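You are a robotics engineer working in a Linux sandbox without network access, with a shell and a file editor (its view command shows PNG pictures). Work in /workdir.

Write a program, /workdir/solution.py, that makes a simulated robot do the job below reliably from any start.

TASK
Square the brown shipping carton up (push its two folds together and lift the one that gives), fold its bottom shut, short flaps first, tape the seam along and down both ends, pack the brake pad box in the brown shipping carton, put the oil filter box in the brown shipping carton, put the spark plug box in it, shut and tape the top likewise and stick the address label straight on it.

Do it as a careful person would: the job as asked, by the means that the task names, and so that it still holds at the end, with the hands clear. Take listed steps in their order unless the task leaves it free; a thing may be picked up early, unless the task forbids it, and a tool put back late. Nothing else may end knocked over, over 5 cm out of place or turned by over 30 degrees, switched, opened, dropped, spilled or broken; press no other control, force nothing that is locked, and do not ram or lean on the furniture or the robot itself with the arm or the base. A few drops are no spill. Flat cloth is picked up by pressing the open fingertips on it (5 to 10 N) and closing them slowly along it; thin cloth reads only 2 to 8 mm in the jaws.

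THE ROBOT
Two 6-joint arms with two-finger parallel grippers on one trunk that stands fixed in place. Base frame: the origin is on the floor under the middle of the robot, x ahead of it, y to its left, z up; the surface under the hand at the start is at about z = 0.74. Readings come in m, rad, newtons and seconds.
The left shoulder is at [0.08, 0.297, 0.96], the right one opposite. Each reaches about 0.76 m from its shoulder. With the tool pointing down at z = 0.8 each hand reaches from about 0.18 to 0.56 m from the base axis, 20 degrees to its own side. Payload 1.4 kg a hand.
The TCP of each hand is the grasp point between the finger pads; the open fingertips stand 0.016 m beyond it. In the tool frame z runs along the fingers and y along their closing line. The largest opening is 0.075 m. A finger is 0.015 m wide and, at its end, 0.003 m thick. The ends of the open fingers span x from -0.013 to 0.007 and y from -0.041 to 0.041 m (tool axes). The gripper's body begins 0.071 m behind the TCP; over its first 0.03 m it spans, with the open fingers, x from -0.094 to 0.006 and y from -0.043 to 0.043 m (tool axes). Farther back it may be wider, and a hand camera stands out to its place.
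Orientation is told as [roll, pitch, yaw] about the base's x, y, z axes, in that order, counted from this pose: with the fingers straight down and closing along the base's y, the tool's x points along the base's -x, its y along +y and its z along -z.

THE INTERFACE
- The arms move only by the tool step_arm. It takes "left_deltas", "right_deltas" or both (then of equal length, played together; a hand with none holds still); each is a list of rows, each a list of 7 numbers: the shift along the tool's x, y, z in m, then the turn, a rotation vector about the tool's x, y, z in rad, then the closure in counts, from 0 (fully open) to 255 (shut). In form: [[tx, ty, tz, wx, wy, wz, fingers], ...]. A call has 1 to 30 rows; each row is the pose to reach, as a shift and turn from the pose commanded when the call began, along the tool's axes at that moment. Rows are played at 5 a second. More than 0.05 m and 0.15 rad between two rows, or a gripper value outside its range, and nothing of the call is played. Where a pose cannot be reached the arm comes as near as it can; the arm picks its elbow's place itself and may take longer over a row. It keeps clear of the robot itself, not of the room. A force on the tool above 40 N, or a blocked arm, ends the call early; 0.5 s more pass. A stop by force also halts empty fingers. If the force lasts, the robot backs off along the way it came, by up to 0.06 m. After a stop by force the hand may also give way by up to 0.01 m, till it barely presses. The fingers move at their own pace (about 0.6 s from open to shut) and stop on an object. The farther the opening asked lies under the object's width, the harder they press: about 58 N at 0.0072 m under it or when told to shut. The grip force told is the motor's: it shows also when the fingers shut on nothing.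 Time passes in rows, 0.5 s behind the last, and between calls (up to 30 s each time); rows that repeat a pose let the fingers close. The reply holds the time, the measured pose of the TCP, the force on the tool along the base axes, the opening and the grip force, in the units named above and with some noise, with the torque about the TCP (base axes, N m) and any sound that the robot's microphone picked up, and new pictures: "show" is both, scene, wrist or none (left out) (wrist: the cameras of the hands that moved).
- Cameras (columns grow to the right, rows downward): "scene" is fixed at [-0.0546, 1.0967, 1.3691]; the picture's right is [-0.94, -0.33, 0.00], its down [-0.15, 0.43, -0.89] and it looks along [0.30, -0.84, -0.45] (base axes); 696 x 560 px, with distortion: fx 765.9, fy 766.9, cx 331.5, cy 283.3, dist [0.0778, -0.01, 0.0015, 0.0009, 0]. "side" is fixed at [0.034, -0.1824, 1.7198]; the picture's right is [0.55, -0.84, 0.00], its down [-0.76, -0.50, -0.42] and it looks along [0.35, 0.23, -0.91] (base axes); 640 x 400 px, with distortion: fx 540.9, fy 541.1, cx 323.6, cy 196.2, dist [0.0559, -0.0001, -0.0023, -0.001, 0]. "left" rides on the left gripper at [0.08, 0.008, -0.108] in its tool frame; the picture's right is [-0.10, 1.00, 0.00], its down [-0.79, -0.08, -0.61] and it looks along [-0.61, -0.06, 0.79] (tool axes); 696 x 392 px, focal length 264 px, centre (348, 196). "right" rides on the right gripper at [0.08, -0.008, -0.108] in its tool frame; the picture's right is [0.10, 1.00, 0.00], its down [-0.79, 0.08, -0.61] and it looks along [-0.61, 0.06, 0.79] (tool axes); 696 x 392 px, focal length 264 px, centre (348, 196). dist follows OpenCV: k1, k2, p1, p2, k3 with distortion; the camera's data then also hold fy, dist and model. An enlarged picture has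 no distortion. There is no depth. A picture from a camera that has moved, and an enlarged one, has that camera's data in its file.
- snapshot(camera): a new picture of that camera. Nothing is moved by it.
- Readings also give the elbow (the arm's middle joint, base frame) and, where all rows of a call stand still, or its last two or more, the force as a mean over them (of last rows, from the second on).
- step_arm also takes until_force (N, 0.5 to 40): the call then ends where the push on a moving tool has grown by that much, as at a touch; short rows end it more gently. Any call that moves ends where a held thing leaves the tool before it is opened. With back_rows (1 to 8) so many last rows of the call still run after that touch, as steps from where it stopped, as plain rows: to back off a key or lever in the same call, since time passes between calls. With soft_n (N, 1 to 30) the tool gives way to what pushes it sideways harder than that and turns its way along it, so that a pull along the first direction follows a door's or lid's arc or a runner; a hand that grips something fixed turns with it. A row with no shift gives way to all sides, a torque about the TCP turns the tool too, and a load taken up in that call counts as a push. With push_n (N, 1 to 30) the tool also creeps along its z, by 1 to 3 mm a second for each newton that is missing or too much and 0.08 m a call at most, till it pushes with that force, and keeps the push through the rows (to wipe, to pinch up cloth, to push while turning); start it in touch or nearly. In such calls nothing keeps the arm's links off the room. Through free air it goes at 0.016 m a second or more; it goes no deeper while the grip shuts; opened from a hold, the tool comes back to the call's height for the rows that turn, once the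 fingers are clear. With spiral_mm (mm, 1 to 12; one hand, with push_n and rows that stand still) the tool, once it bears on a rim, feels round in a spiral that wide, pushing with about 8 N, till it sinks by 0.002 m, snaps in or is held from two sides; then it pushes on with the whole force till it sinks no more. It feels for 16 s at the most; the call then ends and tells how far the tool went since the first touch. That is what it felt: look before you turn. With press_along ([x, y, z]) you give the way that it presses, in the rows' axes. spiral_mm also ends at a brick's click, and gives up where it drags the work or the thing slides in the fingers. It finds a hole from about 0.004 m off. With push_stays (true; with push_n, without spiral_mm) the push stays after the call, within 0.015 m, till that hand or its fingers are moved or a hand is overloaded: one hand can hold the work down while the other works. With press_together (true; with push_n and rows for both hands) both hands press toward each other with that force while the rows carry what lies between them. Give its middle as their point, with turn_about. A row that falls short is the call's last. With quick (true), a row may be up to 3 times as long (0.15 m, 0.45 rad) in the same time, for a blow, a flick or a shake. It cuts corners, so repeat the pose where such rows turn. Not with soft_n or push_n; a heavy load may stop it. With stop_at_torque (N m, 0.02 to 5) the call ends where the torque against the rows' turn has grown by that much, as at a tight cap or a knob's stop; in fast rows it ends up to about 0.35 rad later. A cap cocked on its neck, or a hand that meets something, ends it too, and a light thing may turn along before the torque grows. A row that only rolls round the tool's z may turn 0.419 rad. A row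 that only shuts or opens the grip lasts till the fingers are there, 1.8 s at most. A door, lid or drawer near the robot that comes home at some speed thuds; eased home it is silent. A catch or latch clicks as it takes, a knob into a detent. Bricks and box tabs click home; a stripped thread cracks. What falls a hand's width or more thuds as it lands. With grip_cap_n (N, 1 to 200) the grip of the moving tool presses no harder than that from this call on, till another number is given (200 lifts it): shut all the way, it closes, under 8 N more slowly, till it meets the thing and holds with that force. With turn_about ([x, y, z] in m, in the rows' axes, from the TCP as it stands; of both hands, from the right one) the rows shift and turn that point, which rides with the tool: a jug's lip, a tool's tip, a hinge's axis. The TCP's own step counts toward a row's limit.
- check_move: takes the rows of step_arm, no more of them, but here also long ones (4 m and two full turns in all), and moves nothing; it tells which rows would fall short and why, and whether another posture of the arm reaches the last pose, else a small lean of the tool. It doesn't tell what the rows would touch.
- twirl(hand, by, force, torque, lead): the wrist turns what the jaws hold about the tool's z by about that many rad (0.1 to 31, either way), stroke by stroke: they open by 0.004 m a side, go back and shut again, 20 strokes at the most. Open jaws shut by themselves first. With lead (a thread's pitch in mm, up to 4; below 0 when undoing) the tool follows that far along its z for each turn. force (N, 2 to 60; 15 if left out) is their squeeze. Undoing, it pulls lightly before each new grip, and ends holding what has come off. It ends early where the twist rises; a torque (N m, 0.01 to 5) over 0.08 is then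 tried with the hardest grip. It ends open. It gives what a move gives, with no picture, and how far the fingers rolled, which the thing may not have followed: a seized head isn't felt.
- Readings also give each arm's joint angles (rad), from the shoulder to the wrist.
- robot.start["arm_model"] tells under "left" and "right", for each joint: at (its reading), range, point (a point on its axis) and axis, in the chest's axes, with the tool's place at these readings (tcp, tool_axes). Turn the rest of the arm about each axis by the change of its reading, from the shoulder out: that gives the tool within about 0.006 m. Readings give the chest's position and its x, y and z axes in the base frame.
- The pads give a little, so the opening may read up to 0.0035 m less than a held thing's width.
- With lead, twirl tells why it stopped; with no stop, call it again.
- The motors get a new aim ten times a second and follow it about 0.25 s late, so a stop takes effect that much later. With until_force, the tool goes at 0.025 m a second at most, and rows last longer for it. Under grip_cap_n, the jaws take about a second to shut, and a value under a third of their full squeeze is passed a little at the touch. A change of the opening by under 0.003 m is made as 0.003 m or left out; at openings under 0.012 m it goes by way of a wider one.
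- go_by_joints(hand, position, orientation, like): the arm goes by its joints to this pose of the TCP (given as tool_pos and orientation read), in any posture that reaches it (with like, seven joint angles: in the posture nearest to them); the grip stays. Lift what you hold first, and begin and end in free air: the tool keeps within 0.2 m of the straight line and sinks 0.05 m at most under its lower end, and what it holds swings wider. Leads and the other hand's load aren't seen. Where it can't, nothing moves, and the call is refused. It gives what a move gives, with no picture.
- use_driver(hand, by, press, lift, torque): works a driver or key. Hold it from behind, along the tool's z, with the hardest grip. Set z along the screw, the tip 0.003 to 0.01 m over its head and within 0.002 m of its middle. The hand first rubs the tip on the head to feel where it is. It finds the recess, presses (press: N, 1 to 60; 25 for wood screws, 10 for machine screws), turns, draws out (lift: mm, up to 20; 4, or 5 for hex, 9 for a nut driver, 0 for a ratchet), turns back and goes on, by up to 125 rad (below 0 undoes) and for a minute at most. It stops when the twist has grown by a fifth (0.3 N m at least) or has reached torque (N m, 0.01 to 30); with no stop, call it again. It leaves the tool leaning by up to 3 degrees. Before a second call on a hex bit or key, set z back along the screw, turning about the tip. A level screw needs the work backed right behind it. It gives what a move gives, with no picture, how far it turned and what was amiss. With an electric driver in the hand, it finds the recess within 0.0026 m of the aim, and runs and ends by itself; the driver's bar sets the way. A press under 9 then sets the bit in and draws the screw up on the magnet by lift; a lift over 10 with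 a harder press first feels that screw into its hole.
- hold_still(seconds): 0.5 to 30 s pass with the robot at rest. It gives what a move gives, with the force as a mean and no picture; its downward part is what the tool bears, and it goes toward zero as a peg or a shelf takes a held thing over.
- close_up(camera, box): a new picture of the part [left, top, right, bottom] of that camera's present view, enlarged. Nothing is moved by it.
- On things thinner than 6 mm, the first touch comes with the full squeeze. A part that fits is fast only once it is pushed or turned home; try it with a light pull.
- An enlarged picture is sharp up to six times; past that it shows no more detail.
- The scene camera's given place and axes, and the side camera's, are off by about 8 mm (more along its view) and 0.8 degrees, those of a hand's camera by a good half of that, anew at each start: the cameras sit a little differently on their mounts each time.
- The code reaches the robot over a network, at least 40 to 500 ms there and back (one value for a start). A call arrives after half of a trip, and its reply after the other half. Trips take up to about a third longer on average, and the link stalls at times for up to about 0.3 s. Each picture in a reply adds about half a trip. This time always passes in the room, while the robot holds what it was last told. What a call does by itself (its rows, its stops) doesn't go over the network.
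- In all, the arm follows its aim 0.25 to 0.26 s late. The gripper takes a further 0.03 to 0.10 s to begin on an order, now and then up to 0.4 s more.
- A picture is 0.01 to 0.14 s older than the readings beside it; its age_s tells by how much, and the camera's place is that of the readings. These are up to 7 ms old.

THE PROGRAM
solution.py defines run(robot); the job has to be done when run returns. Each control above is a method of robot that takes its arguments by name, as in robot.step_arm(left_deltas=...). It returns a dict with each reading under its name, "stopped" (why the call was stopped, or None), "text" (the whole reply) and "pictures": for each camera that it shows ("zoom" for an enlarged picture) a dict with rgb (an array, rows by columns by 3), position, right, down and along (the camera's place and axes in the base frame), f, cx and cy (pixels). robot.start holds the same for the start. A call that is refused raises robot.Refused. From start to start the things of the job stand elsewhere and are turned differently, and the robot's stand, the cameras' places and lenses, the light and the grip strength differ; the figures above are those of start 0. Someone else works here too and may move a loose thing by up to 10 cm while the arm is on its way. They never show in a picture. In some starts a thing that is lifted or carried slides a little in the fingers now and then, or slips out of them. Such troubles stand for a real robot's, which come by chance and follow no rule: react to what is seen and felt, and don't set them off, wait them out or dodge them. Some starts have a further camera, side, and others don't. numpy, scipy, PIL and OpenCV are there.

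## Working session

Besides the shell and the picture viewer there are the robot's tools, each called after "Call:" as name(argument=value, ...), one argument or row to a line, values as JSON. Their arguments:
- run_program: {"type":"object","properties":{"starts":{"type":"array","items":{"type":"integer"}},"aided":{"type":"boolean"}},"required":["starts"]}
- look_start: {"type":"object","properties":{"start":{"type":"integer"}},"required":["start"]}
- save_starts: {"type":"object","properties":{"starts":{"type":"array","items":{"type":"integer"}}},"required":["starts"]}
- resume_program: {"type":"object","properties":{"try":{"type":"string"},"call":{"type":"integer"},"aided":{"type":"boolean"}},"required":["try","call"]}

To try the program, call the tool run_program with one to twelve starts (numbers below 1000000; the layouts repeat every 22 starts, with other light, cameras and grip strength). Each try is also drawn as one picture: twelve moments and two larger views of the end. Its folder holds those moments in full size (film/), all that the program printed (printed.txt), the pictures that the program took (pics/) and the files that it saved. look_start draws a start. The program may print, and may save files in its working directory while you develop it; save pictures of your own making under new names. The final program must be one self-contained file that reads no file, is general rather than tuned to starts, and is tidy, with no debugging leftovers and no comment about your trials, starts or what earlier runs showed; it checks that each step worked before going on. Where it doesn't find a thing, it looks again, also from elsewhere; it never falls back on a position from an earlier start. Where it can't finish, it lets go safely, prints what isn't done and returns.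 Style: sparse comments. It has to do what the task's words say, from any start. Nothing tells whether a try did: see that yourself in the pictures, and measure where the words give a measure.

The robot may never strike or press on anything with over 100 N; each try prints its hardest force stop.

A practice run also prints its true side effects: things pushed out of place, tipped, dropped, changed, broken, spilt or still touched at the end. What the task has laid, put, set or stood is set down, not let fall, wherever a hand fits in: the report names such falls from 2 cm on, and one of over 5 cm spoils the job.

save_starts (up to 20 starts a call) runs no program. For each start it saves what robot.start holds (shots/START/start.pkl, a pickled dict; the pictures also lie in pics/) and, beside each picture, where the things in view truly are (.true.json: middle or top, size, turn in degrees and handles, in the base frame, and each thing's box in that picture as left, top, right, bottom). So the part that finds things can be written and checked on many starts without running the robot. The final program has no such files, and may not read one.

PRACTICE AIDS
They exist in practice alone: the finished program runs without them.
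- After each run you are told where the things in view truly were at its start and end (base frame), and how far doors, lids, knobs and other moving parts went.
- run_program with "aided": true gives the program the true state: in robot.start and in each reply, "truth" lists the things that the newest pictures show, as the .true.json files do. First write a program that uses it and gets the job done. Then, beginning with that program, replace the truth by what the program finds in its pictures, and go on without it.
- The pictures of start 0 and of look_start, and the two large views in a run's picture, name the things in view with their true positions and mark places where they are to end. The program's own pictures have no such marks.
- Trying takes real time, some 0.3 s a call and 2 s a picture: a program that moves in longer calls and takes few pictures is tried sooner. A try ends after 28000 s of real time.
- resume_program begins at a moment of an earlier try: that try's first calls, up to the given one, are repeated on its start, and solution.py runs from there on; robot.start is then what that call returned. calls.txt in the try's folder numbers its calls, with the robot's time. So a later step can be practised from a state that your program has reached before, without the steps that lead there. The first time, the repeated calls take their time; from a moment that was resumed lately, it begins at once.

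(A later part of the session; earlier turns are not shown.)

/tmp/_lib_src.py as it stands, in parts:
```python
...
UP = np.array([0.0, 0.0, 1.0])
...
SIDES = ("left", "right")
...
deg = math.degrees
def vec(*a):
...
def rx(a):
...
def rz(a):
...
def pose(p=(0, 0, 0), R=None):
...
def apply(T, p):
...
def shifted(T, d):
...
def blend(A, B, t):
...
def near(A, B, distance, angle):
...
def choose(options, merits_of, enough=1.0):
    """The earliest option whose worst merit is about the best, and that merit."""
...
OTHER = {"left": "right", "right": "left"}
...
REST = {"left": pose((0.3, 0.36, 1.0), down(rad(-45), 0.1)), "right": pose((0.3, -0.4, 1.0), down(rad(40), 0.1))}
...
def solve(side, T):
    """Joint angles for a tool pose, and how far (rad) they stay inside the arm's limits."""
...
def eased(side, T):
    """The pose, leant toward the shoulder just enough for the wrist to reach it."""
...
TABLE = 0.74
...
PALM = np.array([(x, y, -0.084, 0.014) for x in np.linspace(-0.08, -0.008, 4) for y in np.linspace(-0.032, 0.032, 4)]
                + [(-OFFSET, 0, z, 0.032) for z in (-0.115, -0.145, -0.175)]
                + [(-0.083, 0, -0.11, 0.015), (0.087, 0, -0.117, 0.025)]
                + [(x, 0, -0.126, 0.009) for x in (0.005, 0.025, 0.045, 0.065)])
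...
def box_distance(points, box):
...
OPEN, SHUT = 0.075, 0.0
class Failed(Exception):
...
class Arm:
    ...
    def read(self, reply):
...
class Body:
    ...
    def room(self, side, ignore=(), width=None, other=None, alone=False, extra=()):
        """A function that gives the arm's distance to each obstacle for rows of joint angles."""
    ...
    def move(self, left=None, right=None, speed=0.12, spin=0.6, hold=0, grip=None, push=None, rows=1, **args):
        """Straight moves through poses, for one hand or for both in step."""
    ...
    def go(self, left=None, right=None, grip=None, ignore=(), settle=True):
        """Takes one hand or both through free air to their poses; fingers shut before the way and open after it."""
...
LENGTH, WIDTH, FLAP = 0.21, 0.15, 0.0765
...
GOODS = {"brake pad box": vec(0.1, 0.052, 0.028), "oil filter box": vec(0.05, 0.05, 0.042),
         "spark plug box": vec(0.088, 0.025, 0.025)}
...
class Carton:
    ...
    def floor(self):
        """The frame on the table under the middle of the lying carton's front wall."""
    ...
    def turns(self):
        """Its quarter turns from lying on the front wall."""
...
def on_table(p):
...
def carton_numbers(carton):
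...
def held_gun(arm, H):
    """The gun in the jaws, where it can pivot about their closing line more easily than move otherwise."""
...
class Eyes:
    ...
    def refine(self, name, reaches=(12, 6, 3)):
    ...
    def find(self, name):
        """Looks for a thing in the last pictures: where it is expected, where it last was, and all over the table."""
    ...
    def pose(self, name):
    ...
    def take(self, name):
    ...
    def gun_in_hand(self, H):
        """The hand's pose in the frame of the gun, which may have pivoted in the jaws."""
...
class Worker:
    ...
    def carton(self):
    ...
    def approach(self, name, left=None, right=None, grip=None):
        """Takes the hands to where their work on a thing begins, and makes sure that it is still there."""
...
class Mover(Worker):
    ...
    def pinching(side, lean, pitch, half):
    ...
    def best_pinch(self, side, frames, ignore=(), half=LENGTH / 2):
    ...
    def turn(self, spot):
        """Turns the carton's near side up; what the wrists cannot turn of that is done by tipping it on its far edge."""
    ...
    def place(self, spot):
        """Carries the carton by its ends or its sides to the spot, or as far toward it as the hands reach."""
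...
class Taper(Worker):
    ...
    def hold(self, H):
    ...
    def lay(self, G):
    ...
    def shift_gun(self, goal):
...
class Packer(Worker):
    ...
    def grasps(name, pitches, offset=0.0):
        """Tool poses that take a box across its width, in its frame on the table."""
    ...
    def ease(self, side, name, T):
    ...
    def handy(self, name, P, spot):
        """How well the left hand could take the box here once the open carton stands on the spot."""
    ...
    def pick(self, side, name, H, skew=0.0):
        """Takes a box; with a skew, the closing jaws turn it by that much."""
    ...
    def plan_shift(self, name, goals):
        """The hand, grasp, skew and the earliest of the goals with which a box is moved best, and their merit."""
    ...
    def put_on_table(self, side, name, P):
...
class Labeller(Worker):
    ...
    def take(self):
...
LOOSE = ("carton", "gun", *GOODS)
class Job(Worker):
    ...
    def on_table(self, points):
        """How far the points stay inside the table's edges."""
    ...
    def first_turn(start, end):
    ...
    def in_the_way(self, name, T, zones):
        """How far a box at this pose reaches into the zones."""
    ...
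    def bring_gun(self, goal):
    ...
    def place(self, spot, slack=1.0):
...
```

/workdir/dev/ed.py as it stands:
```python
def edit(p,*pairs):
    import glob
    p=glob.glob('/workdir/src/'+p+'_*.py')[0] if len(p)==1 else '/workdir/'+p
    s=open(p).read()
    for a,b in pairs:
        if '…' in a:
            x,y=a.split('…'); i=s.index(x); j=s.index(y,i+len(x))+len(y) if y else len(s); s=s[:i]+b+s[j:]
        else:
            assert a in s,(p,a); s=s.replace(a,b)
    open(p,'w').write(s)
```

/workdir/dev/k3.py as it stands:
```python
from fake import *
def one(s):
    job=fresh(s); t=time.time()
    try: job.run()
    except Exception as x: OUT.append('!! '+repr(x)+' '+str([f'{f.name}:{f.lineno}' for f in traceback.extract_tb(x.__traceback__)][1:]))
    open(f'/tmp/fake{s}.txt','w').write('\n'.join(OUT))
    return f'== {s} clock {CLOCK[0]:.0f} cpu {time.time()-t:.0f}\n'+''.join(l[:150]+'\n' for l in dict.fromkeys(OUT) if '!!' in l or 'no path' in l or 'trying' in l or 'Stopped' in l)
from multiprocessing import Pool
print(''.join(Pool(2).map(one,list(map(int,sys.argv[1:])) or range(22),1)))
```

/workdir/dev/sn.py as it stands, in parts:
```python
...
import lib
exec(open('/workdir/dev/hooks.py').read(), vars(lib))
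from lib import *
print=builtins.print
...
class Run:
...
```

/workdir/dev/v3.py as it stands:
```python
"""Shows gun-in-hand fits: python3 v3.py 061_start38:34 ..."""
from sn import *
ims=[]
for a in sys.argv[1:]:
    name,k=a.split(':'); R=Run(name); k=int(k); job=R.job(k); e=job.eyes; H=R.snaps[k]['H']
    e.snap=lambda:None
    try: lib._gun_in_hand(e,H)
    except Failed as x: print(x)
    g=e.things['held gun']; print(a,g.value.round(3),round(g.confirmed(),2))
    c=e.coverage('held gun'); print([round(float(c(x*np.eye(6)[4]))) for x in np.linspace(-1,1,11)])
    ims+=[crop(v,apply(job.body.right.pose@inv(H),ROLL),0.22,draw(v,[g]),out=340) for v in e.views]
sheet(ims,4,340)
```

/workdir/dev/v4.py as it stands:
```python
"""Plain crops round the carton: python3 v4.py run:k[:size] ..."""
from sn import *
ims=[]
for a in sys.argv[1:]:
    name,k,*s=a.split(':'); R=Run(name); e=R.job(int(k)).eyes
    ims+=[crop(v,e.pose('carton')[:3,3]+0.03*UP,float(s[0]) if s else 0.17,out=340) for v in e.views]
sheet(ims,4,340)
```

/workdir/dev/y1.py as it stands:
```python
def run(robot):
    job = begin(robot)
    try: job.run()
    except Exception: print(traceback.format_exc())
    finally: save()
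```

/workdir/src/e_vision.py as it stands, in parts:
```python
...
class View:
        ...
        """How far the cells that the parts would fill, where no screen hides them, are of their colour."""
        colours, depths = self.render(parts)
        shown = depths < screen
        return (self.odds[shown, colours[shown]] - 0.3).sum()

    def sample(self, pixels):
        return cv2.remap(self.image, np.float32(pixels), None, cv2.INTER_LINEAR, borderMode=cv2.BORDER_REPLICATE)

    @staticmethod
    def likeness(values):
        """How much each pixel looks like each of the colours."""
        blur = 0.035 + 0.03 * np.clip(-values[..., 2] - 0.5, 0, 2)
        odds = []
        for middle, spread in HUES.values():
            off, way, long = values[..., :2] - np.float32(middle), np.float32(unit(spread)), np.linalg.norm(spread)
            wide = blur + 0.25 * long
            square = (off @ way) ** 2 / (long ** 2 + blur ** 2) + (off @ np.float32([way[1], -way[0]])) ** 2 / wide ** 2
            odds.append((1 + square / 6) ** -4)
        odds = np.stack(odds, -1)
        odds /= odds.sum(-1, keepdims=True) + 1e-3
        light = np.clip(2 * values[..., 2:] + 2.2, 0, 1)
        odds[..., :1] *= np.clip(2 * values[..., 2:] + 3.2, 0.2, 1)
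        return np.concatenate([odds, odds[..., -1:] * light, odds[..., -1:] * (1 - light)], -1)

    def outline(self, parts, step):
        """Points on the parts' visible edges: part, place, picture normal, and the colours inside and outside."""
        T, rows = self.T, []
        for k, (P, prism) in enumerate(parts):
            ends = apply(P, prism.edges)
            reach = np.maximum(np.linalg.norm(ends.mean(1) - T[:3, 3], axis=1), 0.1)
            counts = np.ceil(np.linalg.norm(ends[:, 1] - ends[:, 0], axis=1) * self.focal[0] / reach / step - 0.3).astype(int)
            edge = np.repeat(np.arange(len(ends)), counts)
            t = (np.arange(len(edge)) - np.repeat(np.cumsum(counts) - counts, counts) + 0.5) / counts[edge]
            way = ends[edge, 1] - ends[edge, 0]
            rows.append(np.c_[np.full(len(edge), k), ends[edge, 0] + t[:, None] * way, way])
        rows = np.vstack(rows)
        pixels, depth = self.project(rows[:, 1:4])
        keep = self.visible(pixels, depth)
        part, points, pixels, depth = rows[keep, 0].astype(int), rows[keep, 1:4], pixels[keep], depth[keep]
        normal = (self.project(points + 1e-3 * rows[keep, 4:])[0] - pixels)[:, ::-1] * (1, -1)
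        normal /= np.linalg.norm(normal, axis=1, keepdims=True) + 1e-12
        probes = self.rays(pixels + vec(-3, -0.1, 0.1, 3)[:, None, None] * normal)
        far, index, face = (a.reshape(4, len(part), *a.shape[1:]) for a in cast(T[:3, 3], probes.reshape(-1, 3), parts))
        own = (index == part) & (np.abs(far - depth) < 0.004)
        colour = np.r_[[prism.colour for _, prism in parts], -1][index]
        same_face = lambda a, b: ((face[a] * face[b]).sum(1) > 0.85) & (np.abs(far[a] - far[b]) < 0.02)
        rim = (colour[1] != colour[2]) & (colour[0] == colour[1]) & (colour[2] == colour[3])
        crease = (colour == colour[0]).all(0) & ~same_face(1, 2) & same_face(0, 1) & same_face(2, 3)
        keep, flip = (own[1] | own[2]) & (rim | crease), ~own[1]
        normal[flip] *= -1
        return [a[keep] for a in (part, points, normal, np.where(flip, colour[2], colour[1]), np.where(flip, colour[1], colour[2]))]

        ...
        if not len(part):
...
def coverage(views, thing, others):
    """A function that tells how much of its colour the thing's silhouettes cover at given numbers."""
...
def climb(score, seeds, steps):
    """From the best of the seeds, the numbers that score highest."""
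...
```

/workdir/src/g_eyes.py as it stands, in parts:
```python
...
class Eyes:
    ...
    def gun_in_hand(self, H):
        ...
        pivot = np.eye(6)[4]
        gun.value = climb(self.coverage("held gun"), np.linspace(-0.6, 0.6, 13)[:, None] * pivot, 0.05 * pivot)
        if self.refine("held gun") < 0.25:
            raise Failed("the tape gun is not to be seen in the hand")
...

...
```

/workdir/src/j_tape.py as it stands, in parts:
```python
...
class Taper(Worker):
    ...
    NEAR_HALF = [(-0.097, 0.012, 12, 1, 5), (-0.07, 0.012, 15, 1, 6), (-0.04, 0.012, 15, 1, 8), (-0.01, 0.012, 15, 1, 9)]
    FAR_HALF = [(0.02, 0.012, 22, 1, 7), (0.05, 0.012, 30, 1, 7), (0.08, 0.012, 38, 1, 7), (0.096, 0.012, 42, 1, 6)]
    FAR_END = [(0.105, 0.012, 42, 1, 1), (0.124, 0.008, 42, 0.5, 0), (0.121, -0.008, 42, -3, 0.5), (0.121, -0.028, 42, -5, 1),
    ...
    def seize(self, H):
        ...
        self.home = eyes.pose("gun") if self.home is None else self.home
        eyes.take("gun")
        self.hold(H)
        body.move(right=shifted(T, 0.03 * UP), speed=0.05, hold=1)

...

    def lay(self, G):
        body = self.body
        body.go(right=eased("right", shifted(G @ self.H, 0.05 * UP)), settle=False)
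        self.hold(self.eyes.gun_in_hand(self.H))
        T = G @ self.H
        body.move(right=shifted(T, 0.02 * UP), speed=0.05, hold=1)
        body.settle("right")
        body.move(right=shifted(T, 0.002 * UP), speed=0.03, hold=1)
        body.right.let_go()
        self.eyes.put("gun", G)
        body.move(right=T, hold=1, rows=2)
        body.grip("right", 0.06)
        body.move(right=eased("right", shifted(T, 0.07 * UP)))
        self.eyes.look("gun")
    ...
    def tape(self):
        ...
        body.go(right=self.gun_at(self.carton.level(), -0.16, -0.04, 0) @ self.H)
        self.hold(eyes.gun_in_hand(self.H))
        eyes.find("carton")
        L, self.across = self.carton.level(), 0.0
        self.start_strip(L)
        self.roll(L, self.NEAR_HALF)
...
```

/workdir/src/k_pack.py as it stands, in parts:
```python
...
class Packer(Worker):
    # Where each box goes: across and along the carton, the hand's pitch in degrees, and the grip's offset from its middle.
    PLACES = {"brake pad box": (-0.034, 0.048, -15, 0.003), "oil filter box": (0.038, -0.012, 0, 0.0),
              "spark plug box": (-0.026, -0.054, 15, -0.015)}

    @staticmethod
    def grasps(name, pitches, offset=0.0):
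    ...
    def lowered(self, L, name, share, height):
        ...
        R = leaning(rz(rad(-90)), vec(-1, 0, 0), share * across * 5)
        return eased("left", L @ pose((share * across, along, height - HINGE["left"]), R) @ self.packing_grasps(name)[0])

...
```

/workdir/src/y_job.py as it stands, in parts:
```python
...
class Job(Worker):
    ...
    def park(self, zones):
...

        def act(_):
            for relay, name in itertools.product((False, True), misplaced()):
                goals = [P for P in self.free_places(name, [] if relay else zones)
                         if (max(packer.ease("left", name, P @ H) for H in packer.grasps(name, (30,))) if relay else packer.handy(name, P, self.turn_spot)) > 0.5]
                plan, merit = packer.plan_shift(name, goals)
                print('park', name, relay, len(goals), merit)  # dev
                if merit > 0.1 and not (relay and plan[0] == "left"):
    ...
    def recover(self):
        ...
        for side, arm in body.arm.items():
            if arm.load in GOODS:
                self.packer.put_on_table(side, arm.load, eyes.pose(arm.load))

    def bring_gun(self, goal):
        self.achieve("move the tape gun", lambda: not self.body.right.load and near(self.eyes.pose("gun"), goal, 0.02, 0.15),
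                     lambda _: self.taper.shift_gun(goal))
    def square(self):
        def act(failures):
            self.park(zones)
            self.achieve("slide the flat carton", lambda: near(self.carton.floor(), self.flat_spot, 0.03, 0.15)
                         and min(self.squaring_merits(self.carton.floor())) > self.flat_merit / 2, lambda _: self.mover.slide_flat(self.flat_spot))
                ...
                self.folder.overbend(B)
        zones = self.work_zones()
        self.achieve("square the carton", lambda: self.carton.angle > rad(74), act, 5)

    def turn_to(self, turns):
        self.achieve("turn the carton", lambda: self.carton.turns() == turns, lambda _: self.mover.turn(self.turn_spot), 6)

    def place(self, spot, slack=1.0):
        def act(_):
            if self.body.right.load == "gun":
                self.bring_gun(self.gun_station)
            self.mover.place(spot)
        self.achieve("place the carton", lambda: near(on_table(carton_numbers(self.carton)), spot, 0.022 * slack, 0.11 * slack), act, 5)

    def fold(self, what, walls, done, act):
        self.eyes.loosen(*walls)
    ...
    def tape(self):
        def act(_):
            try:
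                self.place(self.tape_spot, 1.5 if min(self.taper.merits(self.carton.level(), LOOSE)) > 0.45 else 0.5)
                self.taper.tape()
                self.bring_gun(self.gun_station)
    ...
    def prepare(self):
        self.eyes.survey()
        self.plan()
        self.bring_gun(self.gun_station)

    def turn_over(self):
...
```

```bash
cd /workdir/dev && cat > /tmp/e.py <<'E'
import sys; sys.path.insert(0,'/workdir/dev')
from ed import edit
edit('y',
('    def in_the_way(…    def achieve(','''    @staticmethod
    def clearance(name, T, zones):
        """How far a box at this pose keeps from the zones."""
        rim = apply(T, GOODS[name] / 2 * np.array(list(itertools.product((-1, 0, 1), (-1, 1), (0, 2)))))
        return min(box_distance(rim, zone).min() for zone in zones)

    def free_places(self, name, zones, merit_of, waiting=0):
        """Poses for a box, the best first: of good merit, well clear of all else, and leaving room for the boxes that wait."""
        zones = zones + [(T, half + 0.017 * (other in GOODS)) for other, (T, half) in self.body.boxes.items() if other not in (name, "table")]
        grid = itertools.product(np.arange(0.26, 0.66, 0.03), np.arange(-0.05, 0.56, 0.025), np.radians(range(-180, 180, 30)))
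        rated = [(P, self.clearance(name, P, zones) / 0.03) for P in map(on_table, grid) if self.on_table(P[:3, 3]) > 0.045]
        rated = [(P, min(merit, merit_of(P) + 0.05)) for P, merit in rated if merit > 0.4]
        rated = [(P, merit) for P, merit in rated if merit > 0.4]
        points = np.array([P[:2, 3] for P, _ in rated])

        def worth(P, merit):
            spread = np.linalg.norm(points - P[:2, 3], axis=1).max() / (0.11 * waiting) if waiting else 1
            return min(1, merit, spread) - 0.5 * math.dist(P[:2, 3], (0.38, 0.38))
        return [P for P, _ in sorted(rated, key=lambda place: -worth(*place))]

    def park(self, zones):
        """Moves the boxes out of the zones and to where the left hand can pack them from; the right hand passes far ones on."""
        packer = self.packer

        def misplaced():
            return [name for name in GOODS if self.clearance(name, self.eyes.pose(name), zones) < 0
                    or packer.handy(name, self.eyes.pose(name), self.turn_spot) < 0.2]

        def act(_):
            names = misplaced()
            for side, name in itertools.product(SIDES, names):
                if side == "left":
                    goals = self.free_places(name, zones, lambda P: packer.handy(name, P, self.turn_spot), len(names) - 1)
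                else:
                    goals = self.free_places(name, [], lambda P: max(packer.ease("left", name, P @ H) for H in packer.grasps(name, (30,))))
                plan, merit = packer.plan_shift(side, name, goals)
                print('park', name, side, len(goals), merit)  # dev
                if merit > 0.1:
                    return packer.shift_box(side, name, *plan)
            raise Failed("a box is out of the hands' reach")
        self.achieve("bring the goods to hand", lambda: not misplaced(), act, 9)

    def hand_zones(self, spot):
        """Where the left hand will be when it turns the carton that stands on this spot."""
        frames = self.first_turn(spot, self.turn_spot)
        hand = frames[0] @ self.mover.pinching("left", *self.mover.best_pinch("left", frames, LOOSE)[0], LENGTH / 2 + 0.02)
        return [(hand @ pose(ball[:3]), np.full(3, ball[3] + 0.013)) for ball in PALM if ball[3] > 0.02]

    def work_zones(self):
        B, target = self.carton.floor(), self.flat_spot
        zones = [(blend(B, target, t) @ pose((0, -WIDTH / 2, 0)), vec(0.137, 0.19, 1)) for t in (0.3, 0.6, 1)]
        zones += [(target @ pose((0, 0.1, 0)), vec(0.1, 0.08, 1)), (self.turn_spot, vec(0.137, 0.17, 1)), (self.tape_spot, vec(0.12, 0.17, 1))]
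        return zones + self.hand_zones(target) + self.hand_zones(self.turn_spot)

    def achieve('''),
('            self.park(zones)\n','            self.park(self.zones)\n'),
('        zones = self.work_zones()\n        self.achieve("square','        self.achieve("square'),
('        self.plan()\n','        self.plan()\n        self.zones = self.work_zones()\n'),
('''        self.achieve("turn the carton", lambda: self.carton.turns() == turns, lambda _: self.mover.turn(self.turn_spot), 6)
''','''        def act(_):
            self.park(self.zones + self.hand_zones(on_table(carton_numbers(self.carton))))
            self.mover.turn(self.turn_spot)
        self.achieve("turn the carton", lambda: self.carton.turns() == turns, act, 6)
'''),
('''            try:
                self.place(self.tape_spot, 1.5 if''','''            try:
                self.bring_gun(self.gun_station)
                self.place(self.tape_spot, 1.5 if'''),
('''        def act(_):
            if self.body.right.load == "gun":
                self.bring_gun(self.gun_station)
            self.mover.place(spot)
        self.achieve("place the carton", lambda: near(on_table(carton_numbers(self.carton)), spot, 0.022 * slack, 0.11 * slack), act, 5)
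''','''        self.achieve("place the carton", lambda: near(on_table(carton_numbers(self.carton)), spot, 0.022 * slack, 0.11 * slack),
                     lambda _: self.mover.place(spot), 5)
'''),
('''            if arm.load in GOODS:
                self.packer.put_on_table(side, arm.load, eyes.pose(arm.load))
''','''            if arm.load in GOODS:
                self.packer.put_on_table(side, arm.load, eyes.pose(arm.load))
            elif arm.load == "gun":
                self.taper.lay(eyes.pose("gun"))
'''),
)
edit('k',
('''    # Where each box goes…15, -0.015)}
''','''    # Where each box goes: across and along the carton, the hand's pitch in degrees, and the grip's offset from its middle.
    # The two long boxes are set against the end walls, so that neither comes to lie on the other.
    PLACES = {"brake pad box": (-0.034, 0.057, -15, 0.003), "oil filter box": (0.038, -0.012, 0, 0.0),
              "spark plug box": (-0.026, -0.06, 15, -0.015)}
'''),
('pose((share * across, along, height','pose((share * across, (0.82 + 0.18 * share) * along, height'),
('''    def plan_shift(…        self.pick(side, name, H, skew)
''','''    def plan_shift(self, side, name, goals):
        """The grasp, skew and the earliest of the goals with which a hand moves a box best, and their merit."""
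        T, plans = self.eyes.pose(name), []
        apart = self.body.room(side, ("",), OPEN, solve(OTHER[side], REST[OTHER[side]])[0])

        def merits(T):
            yield self.ease(side, name, T)
            yield (apart(solve(side, T)[0][None]).min() - 0.04) / 0.05
        for skew, lean in itertools.product((0, 0.2, -0.2, 0.38, -0.38), (0, 0.15, -0.15)):
            for H in pose(0.013 * UP, rx(lean)) @ pose(-0.012 * UP) @ self.grasps(name, (0, 15, -15, 30, 45, 58)):
                plans.append((min(*merits(T @ pose(R=rz(skew)) @ H), 0.6 - abs(skew) / 2 - abs(lean)), H, skew))
        best = None, 0.0
        for merit, H, skew in sorted(plans, key=lambda plan: -plan[0])[:12]:
            if merit > best[1] + 0.05:
                P, merit = choose(goals, lambda P: merits(P @ H), merit)
                best = max(best, ((H, skew, P), merit), key=lambda plan: plan[1])
        return best

    def shift_box(self, side, name, H, skew, P):
        print('shift', name, side, skew, P[:3, 3])  # dev
        self.pick(side, name, H, skew)
'''))
edit('j',
('(0.05, 0.012, 30, 1, 7), (0.08, 0.012, 38, 1, 7), (0.096, 0.012, 42, 1, 6)]','(0.048, 0.012, 30, 1, 7), (0.074, 0.012, 38, 1, 7), (0.089, 0.012, 42, 1, 6)]'),
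('''    def lay(self, G):…        body.move(right=shifted(T, 0.02 * UP), speed=0.05, hold=1)
''','''    def lay(self, G):
        """Lays the gun down, by a low way if it is low already; if it has pivoted in the jaws, the table levels it."""
        body, arm, T = self.body, self.body.right, G @ self.taken
        low = [blend(arm.aim, shifted(T, 0.03 * UP), t) for t in np.linspace(0, 1, 9)]
        if arm.aim[2, 3] < T[2, 3] + 0.04 and body.merit("right", low, ("table",), alone=False) > 0.2:
            body.move(right=low[-1], speed=0.08, spin=0.4)
        else:
            with contextlib.suppress(Failed):
                self.hold(self.eyes.gun_in_hand(self.H))
            droop = TABLE - (apply(T, arm.carried[:, :3])[:, 2] - arm.carried[:, 3]).min()
            body.go(right=eased("right", shifted(T, (0.045 + max(0, droop)) * UP)), settle=False)
        body.move(right=shifted(T, 0.02 * UP), speed=0.05, hold=1)
'''),
('''        eyes.take("gun")
        self.hold(H)''','''        eyes.take("gun")
        self.taken = H
        self.hold(H)'''),
('''        self.hold(eyes.gun_in_hand(self.H))
        eyes.find("carton")''','''        self.hold(eyes.gun_in_hand(self.H))
        if not near(self.H, self.GRASP, 0.015, 0.17):
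            raise Failed("the tape gun has slid in the jaws")
        eyes.find("carton")'''))
edit('g',('''        gun.value = climb(self.coverage("held gun"), np.linspace(-0.6, 0.6, 13)[:, None] * pivot, 0.05 * pivot)
        if self.refine("held gun") < 0.25:''','''        gun.value = climb(self.coverage("held gun"), np.linspace(-0.9, 0.6, 16)[:, None] * pivot, 0.05 * pivot)
        if abs(gun.value @ pivot) < 0.3 and self.refine("held gun") < 0.25:'''))
E
python3 /tmp/e.py; sed -n '/^def climb/,/^$/p' ../src/e_vision.py; cat > v5.py <<'E'
"""Climbed pivots of all gun-in-hand looks"""
from sn import *
def one(name):
    R=Run(name); o=name
    for k,S in enumerate(R.snaps):
        if S['H'] is not None and not any(f[0]!='carton' for f in S['finds']) and (f'gun in hand {k} ' in open(R.dir+'/out.txt').read() or not S['finds']):
            job=R.job(k); e=job.eyes; g=e.things['held gun']=held_gun(job.body.right,S['H']); e.placed.append('held gun'); p=np.eye(6)[4]
            c=climb(e.coverage('held gun'),np.linspace(-0.9,0.6,16)[:,None]*p,0.05*p); g.value=c.copy(); s=e.refine('held gun'); o+=f' | {k} {c[4]:.2f} {g.value[4]:.2f} {s:.2f}'
    return o
from multiprocessing import Pool
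print('\n'.join(Pool(2).map(one,sys.argv[1:],1)))
E
python3 v5.py 061_start{38,12,15,21,1,6,27,24}
```

```text
def climb(score, seeds, steps):
    """From the best of the seeds, the numbers that score highest."""
    def scored(value):
        return score(value), tuple(value)
    best = max(map(scored, seeds))
    moves = np.diag(steps)[np.flatnonzero(steps)]
    for scale in (1, 0.5, 0.25):
        for _ in range(8):
            before = best
            for move in scale * moves:
                better = max(scored(best[1] + move), scored(best[1] - move))
                best = better if better[0] > best[0] + 0.001 * abs(best[0]) else best
            if best is before:
                break
    return np.array(best[1])
061_start38 | 1 0.00 0.00 0.68 | 34 -0.35 -0.28 0.24 | 37 -0.35 -0.27 0.23 | 40 -0.43 -0.29 0.23 | 43 -0.44 -0.26 0.53 | 46 0.09 0.06 0.62
061_start12 | 1 0.00 0.02 0.59 | 30 0.00 -0.01 0.55 | 31 0.03 0.04 0.56 | 63 0.03 -0.01 0.57 | 64 0.03 0.03 0.60 | 70 0.03 0.01 0.69
061_start15 | 1 -0.04 -0.01 0.62 | 26 -0.16 -0.05 0.43 | 27 -0.01 0.04 0.51 | 65 -0.06 -0.02 0.54 | 66 -0.06 0.02 0.51 | 72 0.00 0.00 0.68
061_start21 | 1 0.00 0.01 0.64 | 26 -0.09 0.00 0.57 | 27 0.00 0.01 0.55 | 59 -0.05 -0.01 0.58 | 60 0.00 0.02 0.53 | 66 0.00 0.01 0.66
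061_start1 | 1 0.01 0.02 0.67 | 35 -0.05 -0.02 0.56 | 36 0.03 0.06 0.60 | 68 -0.01 -0.01 0.58 | 69 -0.03 -0.01 0.55 | 75 0.00 0.01 0.65
061_start6 | 1 0.00 0.01 0.65 | 33 0.01 0.06 0.52 | 34 0.03 -0.02 0.57 | 72 0.03 0.01 0.54 | 73 -0.04 -0.03 0.56 | 79 0.05 0.00 0.69
061_start27 | 1 0.00 0.00 0.51 | 29 -0.03 -0.00 0.57 | 30 -0.04 0.06 0.41 | 62 0.01 0.01 0.58 | 63 -0.03 0.01 0.40 | 69 0.04 -0.01 0.61
061_start24 | 1 -0.03 -0.00 0.59 | 32 -0.01 -0.02 0.63 | 33 0.03 0.07 0.58 | 65 0.00 0.00 0.66
```

```bash
cd /workdir/dev && cat > /tmp/e.py <<'E'
import sys; sys.path.insert(0,'/workdir/dev')
from ed import edit
edit('y',
('''        def act(_):
            self.park(self.zones + self.hand_zones(on_table(carton_numbers(self.carton))))
''','''        def act(failures):
            if failures:
                with contextlib.suppress(Failed):
                    self.park(self.zones + self.hand_zones(on_table(carton_numbers(self.carton))))
'''),
('''            elif arm.load == "gun":
                self.taper.lay(eyes.pose("gun"))
''',''))
edit('j',('''        if body.right.load:
            return
        self.approach("gun"''','''        self.approach("gun"'''),
('''    def shift_gun(self, goal):
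        G = self.eyes.pose("gun")
''','''    def shift_gun(self, goal):
        """Moves the gun over the table; if it is in the hand already, it only goes back to where it lay."""
        G = self.eyes.pose("gun")
        if self.body.right.load:
            return self.lay(G)
'''))
E
python3 /tmp/e.py; time python3 k3.py; for s in $(seq 0 21); do echo "$s: $(grep '^shift [bos]' /tmp/fake$s.txt | sed 's/shift //;s/ pad box//;s/ filter box//;s/ plug box//;s/ 0.74 *]/]/' | tr '\n' ';' | sed 's/  */ /g')"; done
```

```text
== 0 clock 864 cpu 20
== 1 clock 857 cpu 11
== 2 clock 851 cpu 11
== 3 clock 859 cpu 11
== 4 clock 833 cpu 17
== 5 clock 859 cpu 18
== 6 clock 851 cpu 15
== 7 clock 860 cpu 11
== 8 clock 837 cpu 18
== 9 clock 828 cpu 10
== 10 clock 868 cpu 12
== 11 clock 857 cpu 11
== 12 clock 832 cpu 19
== 13 clock 847 cpu 11
== 14 clock 858 cpu 20
== 15 clock 851 cpu 14
== 16 clock 867 cpu 20
== 17 clock 850 cpu 17
== 18 clock 826 cpu 12
== 19 clock 861 cpu 11
== 20 clock 849 cpu 12
== 21 clock 842 cpu 19

0: brake left 0 [0.44 0.45];oil left 0 [0.32 0.5 ];spark left 0 [0.53 0.375];
1: brake left 0 [0.38 0.35];oil left -0.2 [0.5 0.35];spark left 0 [0.26 0.35];
2: brake left 0 [0.47 0.3 ];oil left 0 [0.5 0.475];
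3: brake left 0 [0.38 0.375];oil left 0 [0.53 0.375];spark left 0 [0.44 0.275];
4: oil left 0 [0.5 0.4 ];spark left 0 [0.26 0.475];
5: brake left 0 [0.35 0.425];oil left 0 [0.47 0.425];spark left 0 [0.53 0.325];
6: brake left -0.2 [0.38 0.35];oil left 0 [0.47 0.45];spark left 0 [0.5 0.35];
7: brake left 0.2 [0.53 0.425];oil left 0 [0.41 0.4 ];spark left 0 [0.5 0.3 ];
8: brake left 0 [0.44 0.425];spark left 0 [0.53 0.3 ];
9: brake left 0 [0.38 0.375];oil left 0 [0.53 0.425];
10: brake left 0 [0.35 0.375];oil left 0 [0.47 0.375];spark left 0 [0.56 0.325];
11: brake left 0 [0.38 0.375];oil left -0.38 [0.53 0.375];spark left 0.2 [0.59 0.275];
12: brake left 0 [0.38 0.5 ];oil left 0 [0.38 0.325];
13: brake left 0 [0.38 0.4 ];oil left 0 [0.5 0.3 ];spark left 0 [0.38 0.3 ];
14: brake left 0 [0.41 0.4 ];oil left 0 [0.29 0.45];spark left 0 [0.53 0.375];
15: brake left 0.38 [0.35 0.425];spark left 0 [0.5 0.375];
16: brake left 0 [0.38 0.425];oil left 0.2 [0.5 0.4 ];spark left 0 [0.47 0.525];
17: oil left 0 [0.38 0.375];spark left -0.38 [0.5 0.375];brake right -0.2 [0.38 0.25];
18: brake left 0 [0.32 0.475];oil left 0 [0.32 0.325];
19: brake left 0 [0.41 0.275];oil left -0.2 [0.5 0.35];spark left 0 [0.56 0.25];
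20: brake left 0 [0.38 0.375];oil left 0 [0.5 0.375];spark left 0 [0.56 0.25];
21: brake left 0 [0.35 0.475];spark left 0.2 [0.5 0.375];
real	2m45.227s
user	5m14.077s
sys	0m4.238s
```

```bash
cd /workdir
sh dev/b.sh dev/y1.py
```

```text
(no output)
```

Call:
run_program(
  starts=[4,17,18,19,24,38,57,53,55,58,64,51],
  aided=true,
)

```text
start 4: the program ran to its end; ended at 1271 s after 931 calls; force stops 0; side effects: none; picture: runs/062_start4/film.png
truly, at the start (base frame, m): brown shipping carton middle [0.481, 0.116, 0.742], turned -101.0 degrees; brake pad box middle [0.375, 0.45, 0.754], turned 37.0 degrees; brown shipping carton inside top [0.437, 0.125, 0.818], turned -101.0 degrees; oil filter box middle [0.456, 0.333, 0.761], turned -177.0 degrees; spark plug box middle [0.308, 0.228, 0.752], turned -133.0 degrees; address label middle [0.419, -0.251, 0.815], turned -82.0 degrees; brown shipping carton back bottom flap middle [0.365, -0.014, 0.751], turned to 0.0 degrees (shut 90.0, open 0.0); brown shipping carton right bottom flap middle [0.363, -0.045, 0.744], turned to -0.0 degrees (shut 90.0, open 0.0); brown shipping carton back wall middle [0.453, -0.031, 0.751], turned to 178.0 degrees (shut 90.0, open 0.0); brown shipping carton front bottom flap middle [0.393, 0.133, 0.742], turned to 0.0 degrees (shut 90.0, open 0.0); brown shipping carton left bottom flap middle [0.403, 0.162, 0.748], turned to 0.0 degrees (shut 90.0, open 0.0); brown shipping carton left wall middle [0.486, 0.146, 0.748], turned to 2.0 degrees (shut 90.0, open 0.0); brown shipping carton back top flap middle [0.54, -0.048, 0.751], turned to 0.0 degrees (shut 90.0, open 0.0); label feeder middle [0.445, -0.248, 0.777], turned -82.0 degrees; brown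 shipping carton front top flap middle [0.568, 0.1, 0.742], turned to 0.0 degrees (shut 90.0, open 0.0); brown shipping carton left top flap middle [0.57, 0.13, 0.748], turned to 0.0 degrees (shut 90.0, open 0.0)
truly, at the end (base frame, m): brown shipping carton middle [0.466, 0.021, 0.792], turned -92.0 degrees; address label middle [0.364, 0.023, 0.845], turned -1.0 degrees; label feeder middle [0.445, -0.248, 0.777], turned -82.0 degrees; brown shipping carton left wall middle [0.392, 0.127, 0.792], turned to 87.7 degrees (shut 90.0, open 0.0); brown shipping carton left top flap middle [0.393, 0.088, 0.839], turned to 90.0 degrees (shut 90.0, open 0.0); red tape gun middle [0.536, -0.486, 0.769], turned 14.0 degrees; brown shipping carton back top flap middle [0.351, 0.018, 0.843], turned to 90.3 degrees (shut 90.0, open 0.0); brown shipping carton right wall middle [0.386, -0.087, 0.792], turned to 87.7 degrees (shut 90.0, open 0.0); brown shipping carton front top flap middle [0.428, 0.022, 0.843], turned to 90.2 degrees (shut 90.0, open 0.0); brown shipping carton right top flap middle [0.386, -0.049, 0.839], turned to 90.0 degrees (shut 90.0, open 0.0); brown shipping carton back wall middle [0.312, 0.019, 0.792], turned to 92.3 degrees (shut 90.0, open 0.0); brown shipping carton back bottom flap middle [0.351, 0.018, 0.742], turned to 90.0 degrees (shut 90.0, open 0.0); brown shipping carton front bottom flap middle [0.428, 0.022, 0.742], turned to 90.0 degrees (shut 90.0, open 0.0)
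truly, parts that move: brown shipping carton back bottom flap turns from 90 (shut) to 0 (open) degrees: 0 at the start, -0.4 to 90.3 on the way, 90 at the end; brown shipping carton right bottom flap turns from 90 (shut) to 0 (open) degrees: -0 at the start, -0 to 149.4 on the way, 89.7 at the end; brown shipping carton back wall turns from 90 (shut) to 0 (open) degrees: 178 at the start, 45 to 178 on the way, 92.3 at the end; brown shipping carton front bottom flap turns from 90 (shut) to 0 (open) degrees: 0 at the start, 0 to 90.3 on the way, 90 at the end; brown shipping carton left bottom flap turns from 90 (shut) to 0 (open) degrees: 0 at the start, -0.4 to 151.6 on the way, 89.7 at the end; brown shipping carton left wall turns from 90 (shut) to 0 (open) degrees: 2 at the start, 2 to 135 on the way, 87.7 at the end; brown shipping carton back top flap turns from 90 (shut) to 0 (open) degrees: 0 at the start, -0.7 to 90.3 on the way, 90.3 at the end; brown shipping carton front top flap turns from 90 (shut) to 0 (open) degrees: 0 at the start, -8.8 to 90.3 on the way, 90.2 at the end
[('38_stick', 931)] The carton is packed, taped and labelled.

start 17: the program ran to its end; ended at 1180 s after 883 calls; force stops 0; side effects: none; picture: runs/062_start17/film.png
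truly, at the start (base frame, m): brown shipping carton middle [0.447, -0.067, 0.742], turned -75.0 degrees; brake pad box middle [0.673, -0.065, 0.754], turned 59.0 degrees; brown shipping carton inside top [0.403, -0.078, 0.818], turned -75.0 degrees; oil filter box middle [0.52, 0.235, 0.761], turned 115.0 degrees; spark plug box middle [0.642, 0.069, 0.752], turned 36.0 degrees; address label middle [0.58, -0.372, 0.815], turned -78.0 degrees; brown shipping carton front bottom flap middle [0.361, -0.089, 0.742], turned to 0.0 degrees (shut 90.0, open 0.0); brown shipping carton left bottom flap middle [0.357, -0.059, 0.748], turned to 0.0 degrees (shut 90.0, open 0.0); brown shipping carton back bottom flap middle [0.398, -0.235, 0.751], turned to 0.0 degrees (shut 90.0, open 0.0); brown shipping carton left wall middle [0.439, -0.038, 0.748], turned to 2.0 degrees (shut 90.0, open 0.0); brown shipping carton right bottom flap middle [0.409, -0.263, 0.744], turned to -0.0 degrees (shut 90.0, open 0.0); brown shipping carton back wall middle [0.484, -0.212, 0.751], turned to 178.0 degrees (shut 90.0, open 0.0); brown shipping carton right wall middle [0.492, -0.242, 0.744], turned to 2.0 degrees (shut 90.0, open 0.0); brown shipping carton left top flap middle [0.521, -0.017, 0.748], turned to 0.0 degrees (shut 90.0, open 0.0); brown shipping carton front top flap middle [0.532, -0.045, 0.742], turned to 0.0 degrees (shut 90.0, open 0.0); brown shipping carton back top flap middle [0.57, -0.19, 0.751], turned to 0.0 degrees (shut 90.0, open 0.0)
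truly, at the end (base frame, m): brown shipping carton middle [0.479, 0.018, 0.792], turned -92.0 degrees; address label middle [0.372, 0.023, 0.845], turned -1.0 degrees; brown shipping carton left wall middle [0.405, 0.125, 0.792], turned to 87.7 degrees (shut 90.0, open 0.0); brown shipping carton left top flap middle [0.406, 0.087, 0.839], turned to 90.0 degrees (shut 90.0, open 0.0); red tape gun middle [0.53, -0.547, 0.769], turned 11.0 degrees; brown shipping carton back top flap middle [0.363, 0.017, 0.843], turned to 90.3 degrees (shut 90.0, open 0.0); label feeder middle [0.606, -0.367, 0.777], turned -78.0 degrees; brown shipping carton right wall middle [0.398, -0.089, 0.792], turned to 87.7 degrees (shut 90.0, open 0.0); brown shipping carton back wall middle [0.325, 0.018, 0.792], turned to 92.3 degrees (shut 90.0, open 0.0); brown shipping carton front top flap middle [0.441, 0.02, 0.843], turned to 90.2 degrees (shut 90.0, open 0.0); brown shipping carton right top flap middle [0.398, -0.051, 0.839], turned to 90.0 degrees (shut 90.0, open 0.0); brown shipping carton back bottom flap middle [0.363, 0.017, 0.742], turned to 90.0 degrees (shut 90.0, open 0.0); brown shipping carton front bottom flap middle [0.441, 0.02, 0.742], turned to 90.0 degrees (shut 90.0, open 0.0)
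truly, parts that move: brown shipping carton front bottom flap turns from 90 (shut) to 0 (open) degrees: 0 at the start, -1.6 to 90.3 on the way, 90 at the end; brown shipping carton left bottom flap turns from 90 (shut) to 0 (open) degrees: 0 at the start, 0 to 152.9 on the way, 89.7 at the end; brown shipping carton back bottom flap turns from 90 (shut) to 0 (open) degrees: 0 at the start, -1.5 to 90.4 on the way, 90 at the end; brown shipping carton left wall turns from 90 (shut) to 0 (open) degrees: 2 at the start, 2 to 135 on the way, 87.7 at the end; brown shipping carton right bottom flap turns from 90 (shut) to 0 (open) degrees: -0 at the start, -0.1 to 149.8 on the way, 89.7 at the end; brown shipping carton back wall turns from 90 (shut) to 0 (open) degrees: 178 at the start, 45 to 178 on the way, 92.3 at the end; brown shipping carton right wall turns from 90 (shut) to 0 (open) degrees: 2 at the start, 2 to 135 on the way, 87.7 at the end; brown shipping carton left top flap turns from 90 (shut) to 0 (open) degrees: 0 at the start, -38.7 to 146.3 on the way, 90 at the end
[('36_stick', 883)] The carton is packed, taped and labelled.

start 18: the program ran to its end; ended at 876 s after 644 calls; force stops 0; side effects: none; picture: runs/062_start18/film.png
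truly, at the start (base frame, m): brown shipping carton middle [0.436, -0.034, 0.742], turned -51.0 degrees; brake pad box middle [0.408, 0.23, 0.754], turned 42.0 degrees; brown shipping carton inside top [0.401, -0.062, 0.818], turned -51.0 degrees; oil filter box middle [0.552, 0.243, 0.761], turned 30.0 degrees; spark plug box middle [0.403, 0.377, 0.752], turned -75.0 degrees; address label middle [0.611, -0.304, 0.815], turned -77.0 degrees; brown shipping carton left bottom flap middle [0.351, -0.063, 0.748], turned to 0.0 degrees (shut 90.0, open 0.0); brown shipping carton front bottom flap middle [0.366, -0.089, 0.742], turned to 0.0 degrees (shut 90.0, open 0.0); brown shipping carton left wall middle [0.417, -0.011, 0.748], turned to 2.0 degrees (shut 90.0, open 0.0); brown shipping carton back bottom flap middle [0.46, -0.207, 0.751], turned to 0.0 degrees (shut 90.0, open 0.0); brown shipping carton left top flap middle [0.484, 0.042, 0.748], turned to 0.0 degrees (shut 90.0, open 0.0); brown shipping carton right bottom flap middle [0.482, -0.228, 0.744], turned to -0.0 degrees (shut 90.0, open 0.0); brown shipping carton back wall middle [0.529, -0.151, 0.751], turned to 178.0 degrees (shut 90.0, open 0.0); brown shipping carton front top flap middle [0.505, 0.021, 0.742], turned to 0.0 degrees (shut 90.0, open 0.0); brown shipping carton back top flap middle [0.599, -0.096, 0.751], turned to 0.0 degrees (shut 90.0, open 0.0); label feeder middle [0.636, -0.298, 0.777], turned -77.0 degrees
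truly, at the end (base frame, m): brown shipping carton middle [0.462, 0.026, 0.792], turned -91.0 degrees; brake pad box middle [0.367, 0.459, 0.754], turned 31.0 degrees; brown shipping carton inside top [0.385, 0.027, 0.748], turned -91.0 degrees; oil filter box middle [0.308, 0.367, 0.761], turned -93.0 degrees; spark plug box middle [0.403, 0.385, 0.752], turned -76.0 degrees; address label middle [0.611, -0.304, 0.815], turned -77.0 degrees; brown shipping carton left top flap middle [0.386, 0.147, 0.874], turned to -24.2 degrees (shut 90.0, open 0.0); brown shipping carton left wall middle [0.387, 0.131, 0.792], turned to 87.4 degrees (shut 90.0, open 0.0); brown shipping carton right top flap middle [0.384, -0.099, 0.874], turned to -24.8 degrees (shut 90.0, open 0.0); red tape gun middle [0.521, -0.508, 0.769], turned 14.0 degrees; brown shipping carton back top flap middle [0.309, 0.022, 0.881], turned to 1.2 degrees (shut 90.0, open 0.0); brown shipping carton left bottom flap middle [0.388, 0.093, 0.746], turned to 89.9 degrees (shut 90.0, open 0.0); brown shipping carton right wall middle [0.383, -0.083, 0.792], turned to 87.4 degrees (shut 90.0, open 0.0); brown shipping carton front top flap middle [0.461, 0.026, 0.881], turned to 0.7 degrees (shut 90.0, open 0.0); brown shipping carton back wall middle [0.308, 0.022, 0.792], turned to 92.6 degrees (shut 90.0, open 0.0); label feeder middle [0.636, -0.298, 0.777], turned -77.0 degrees
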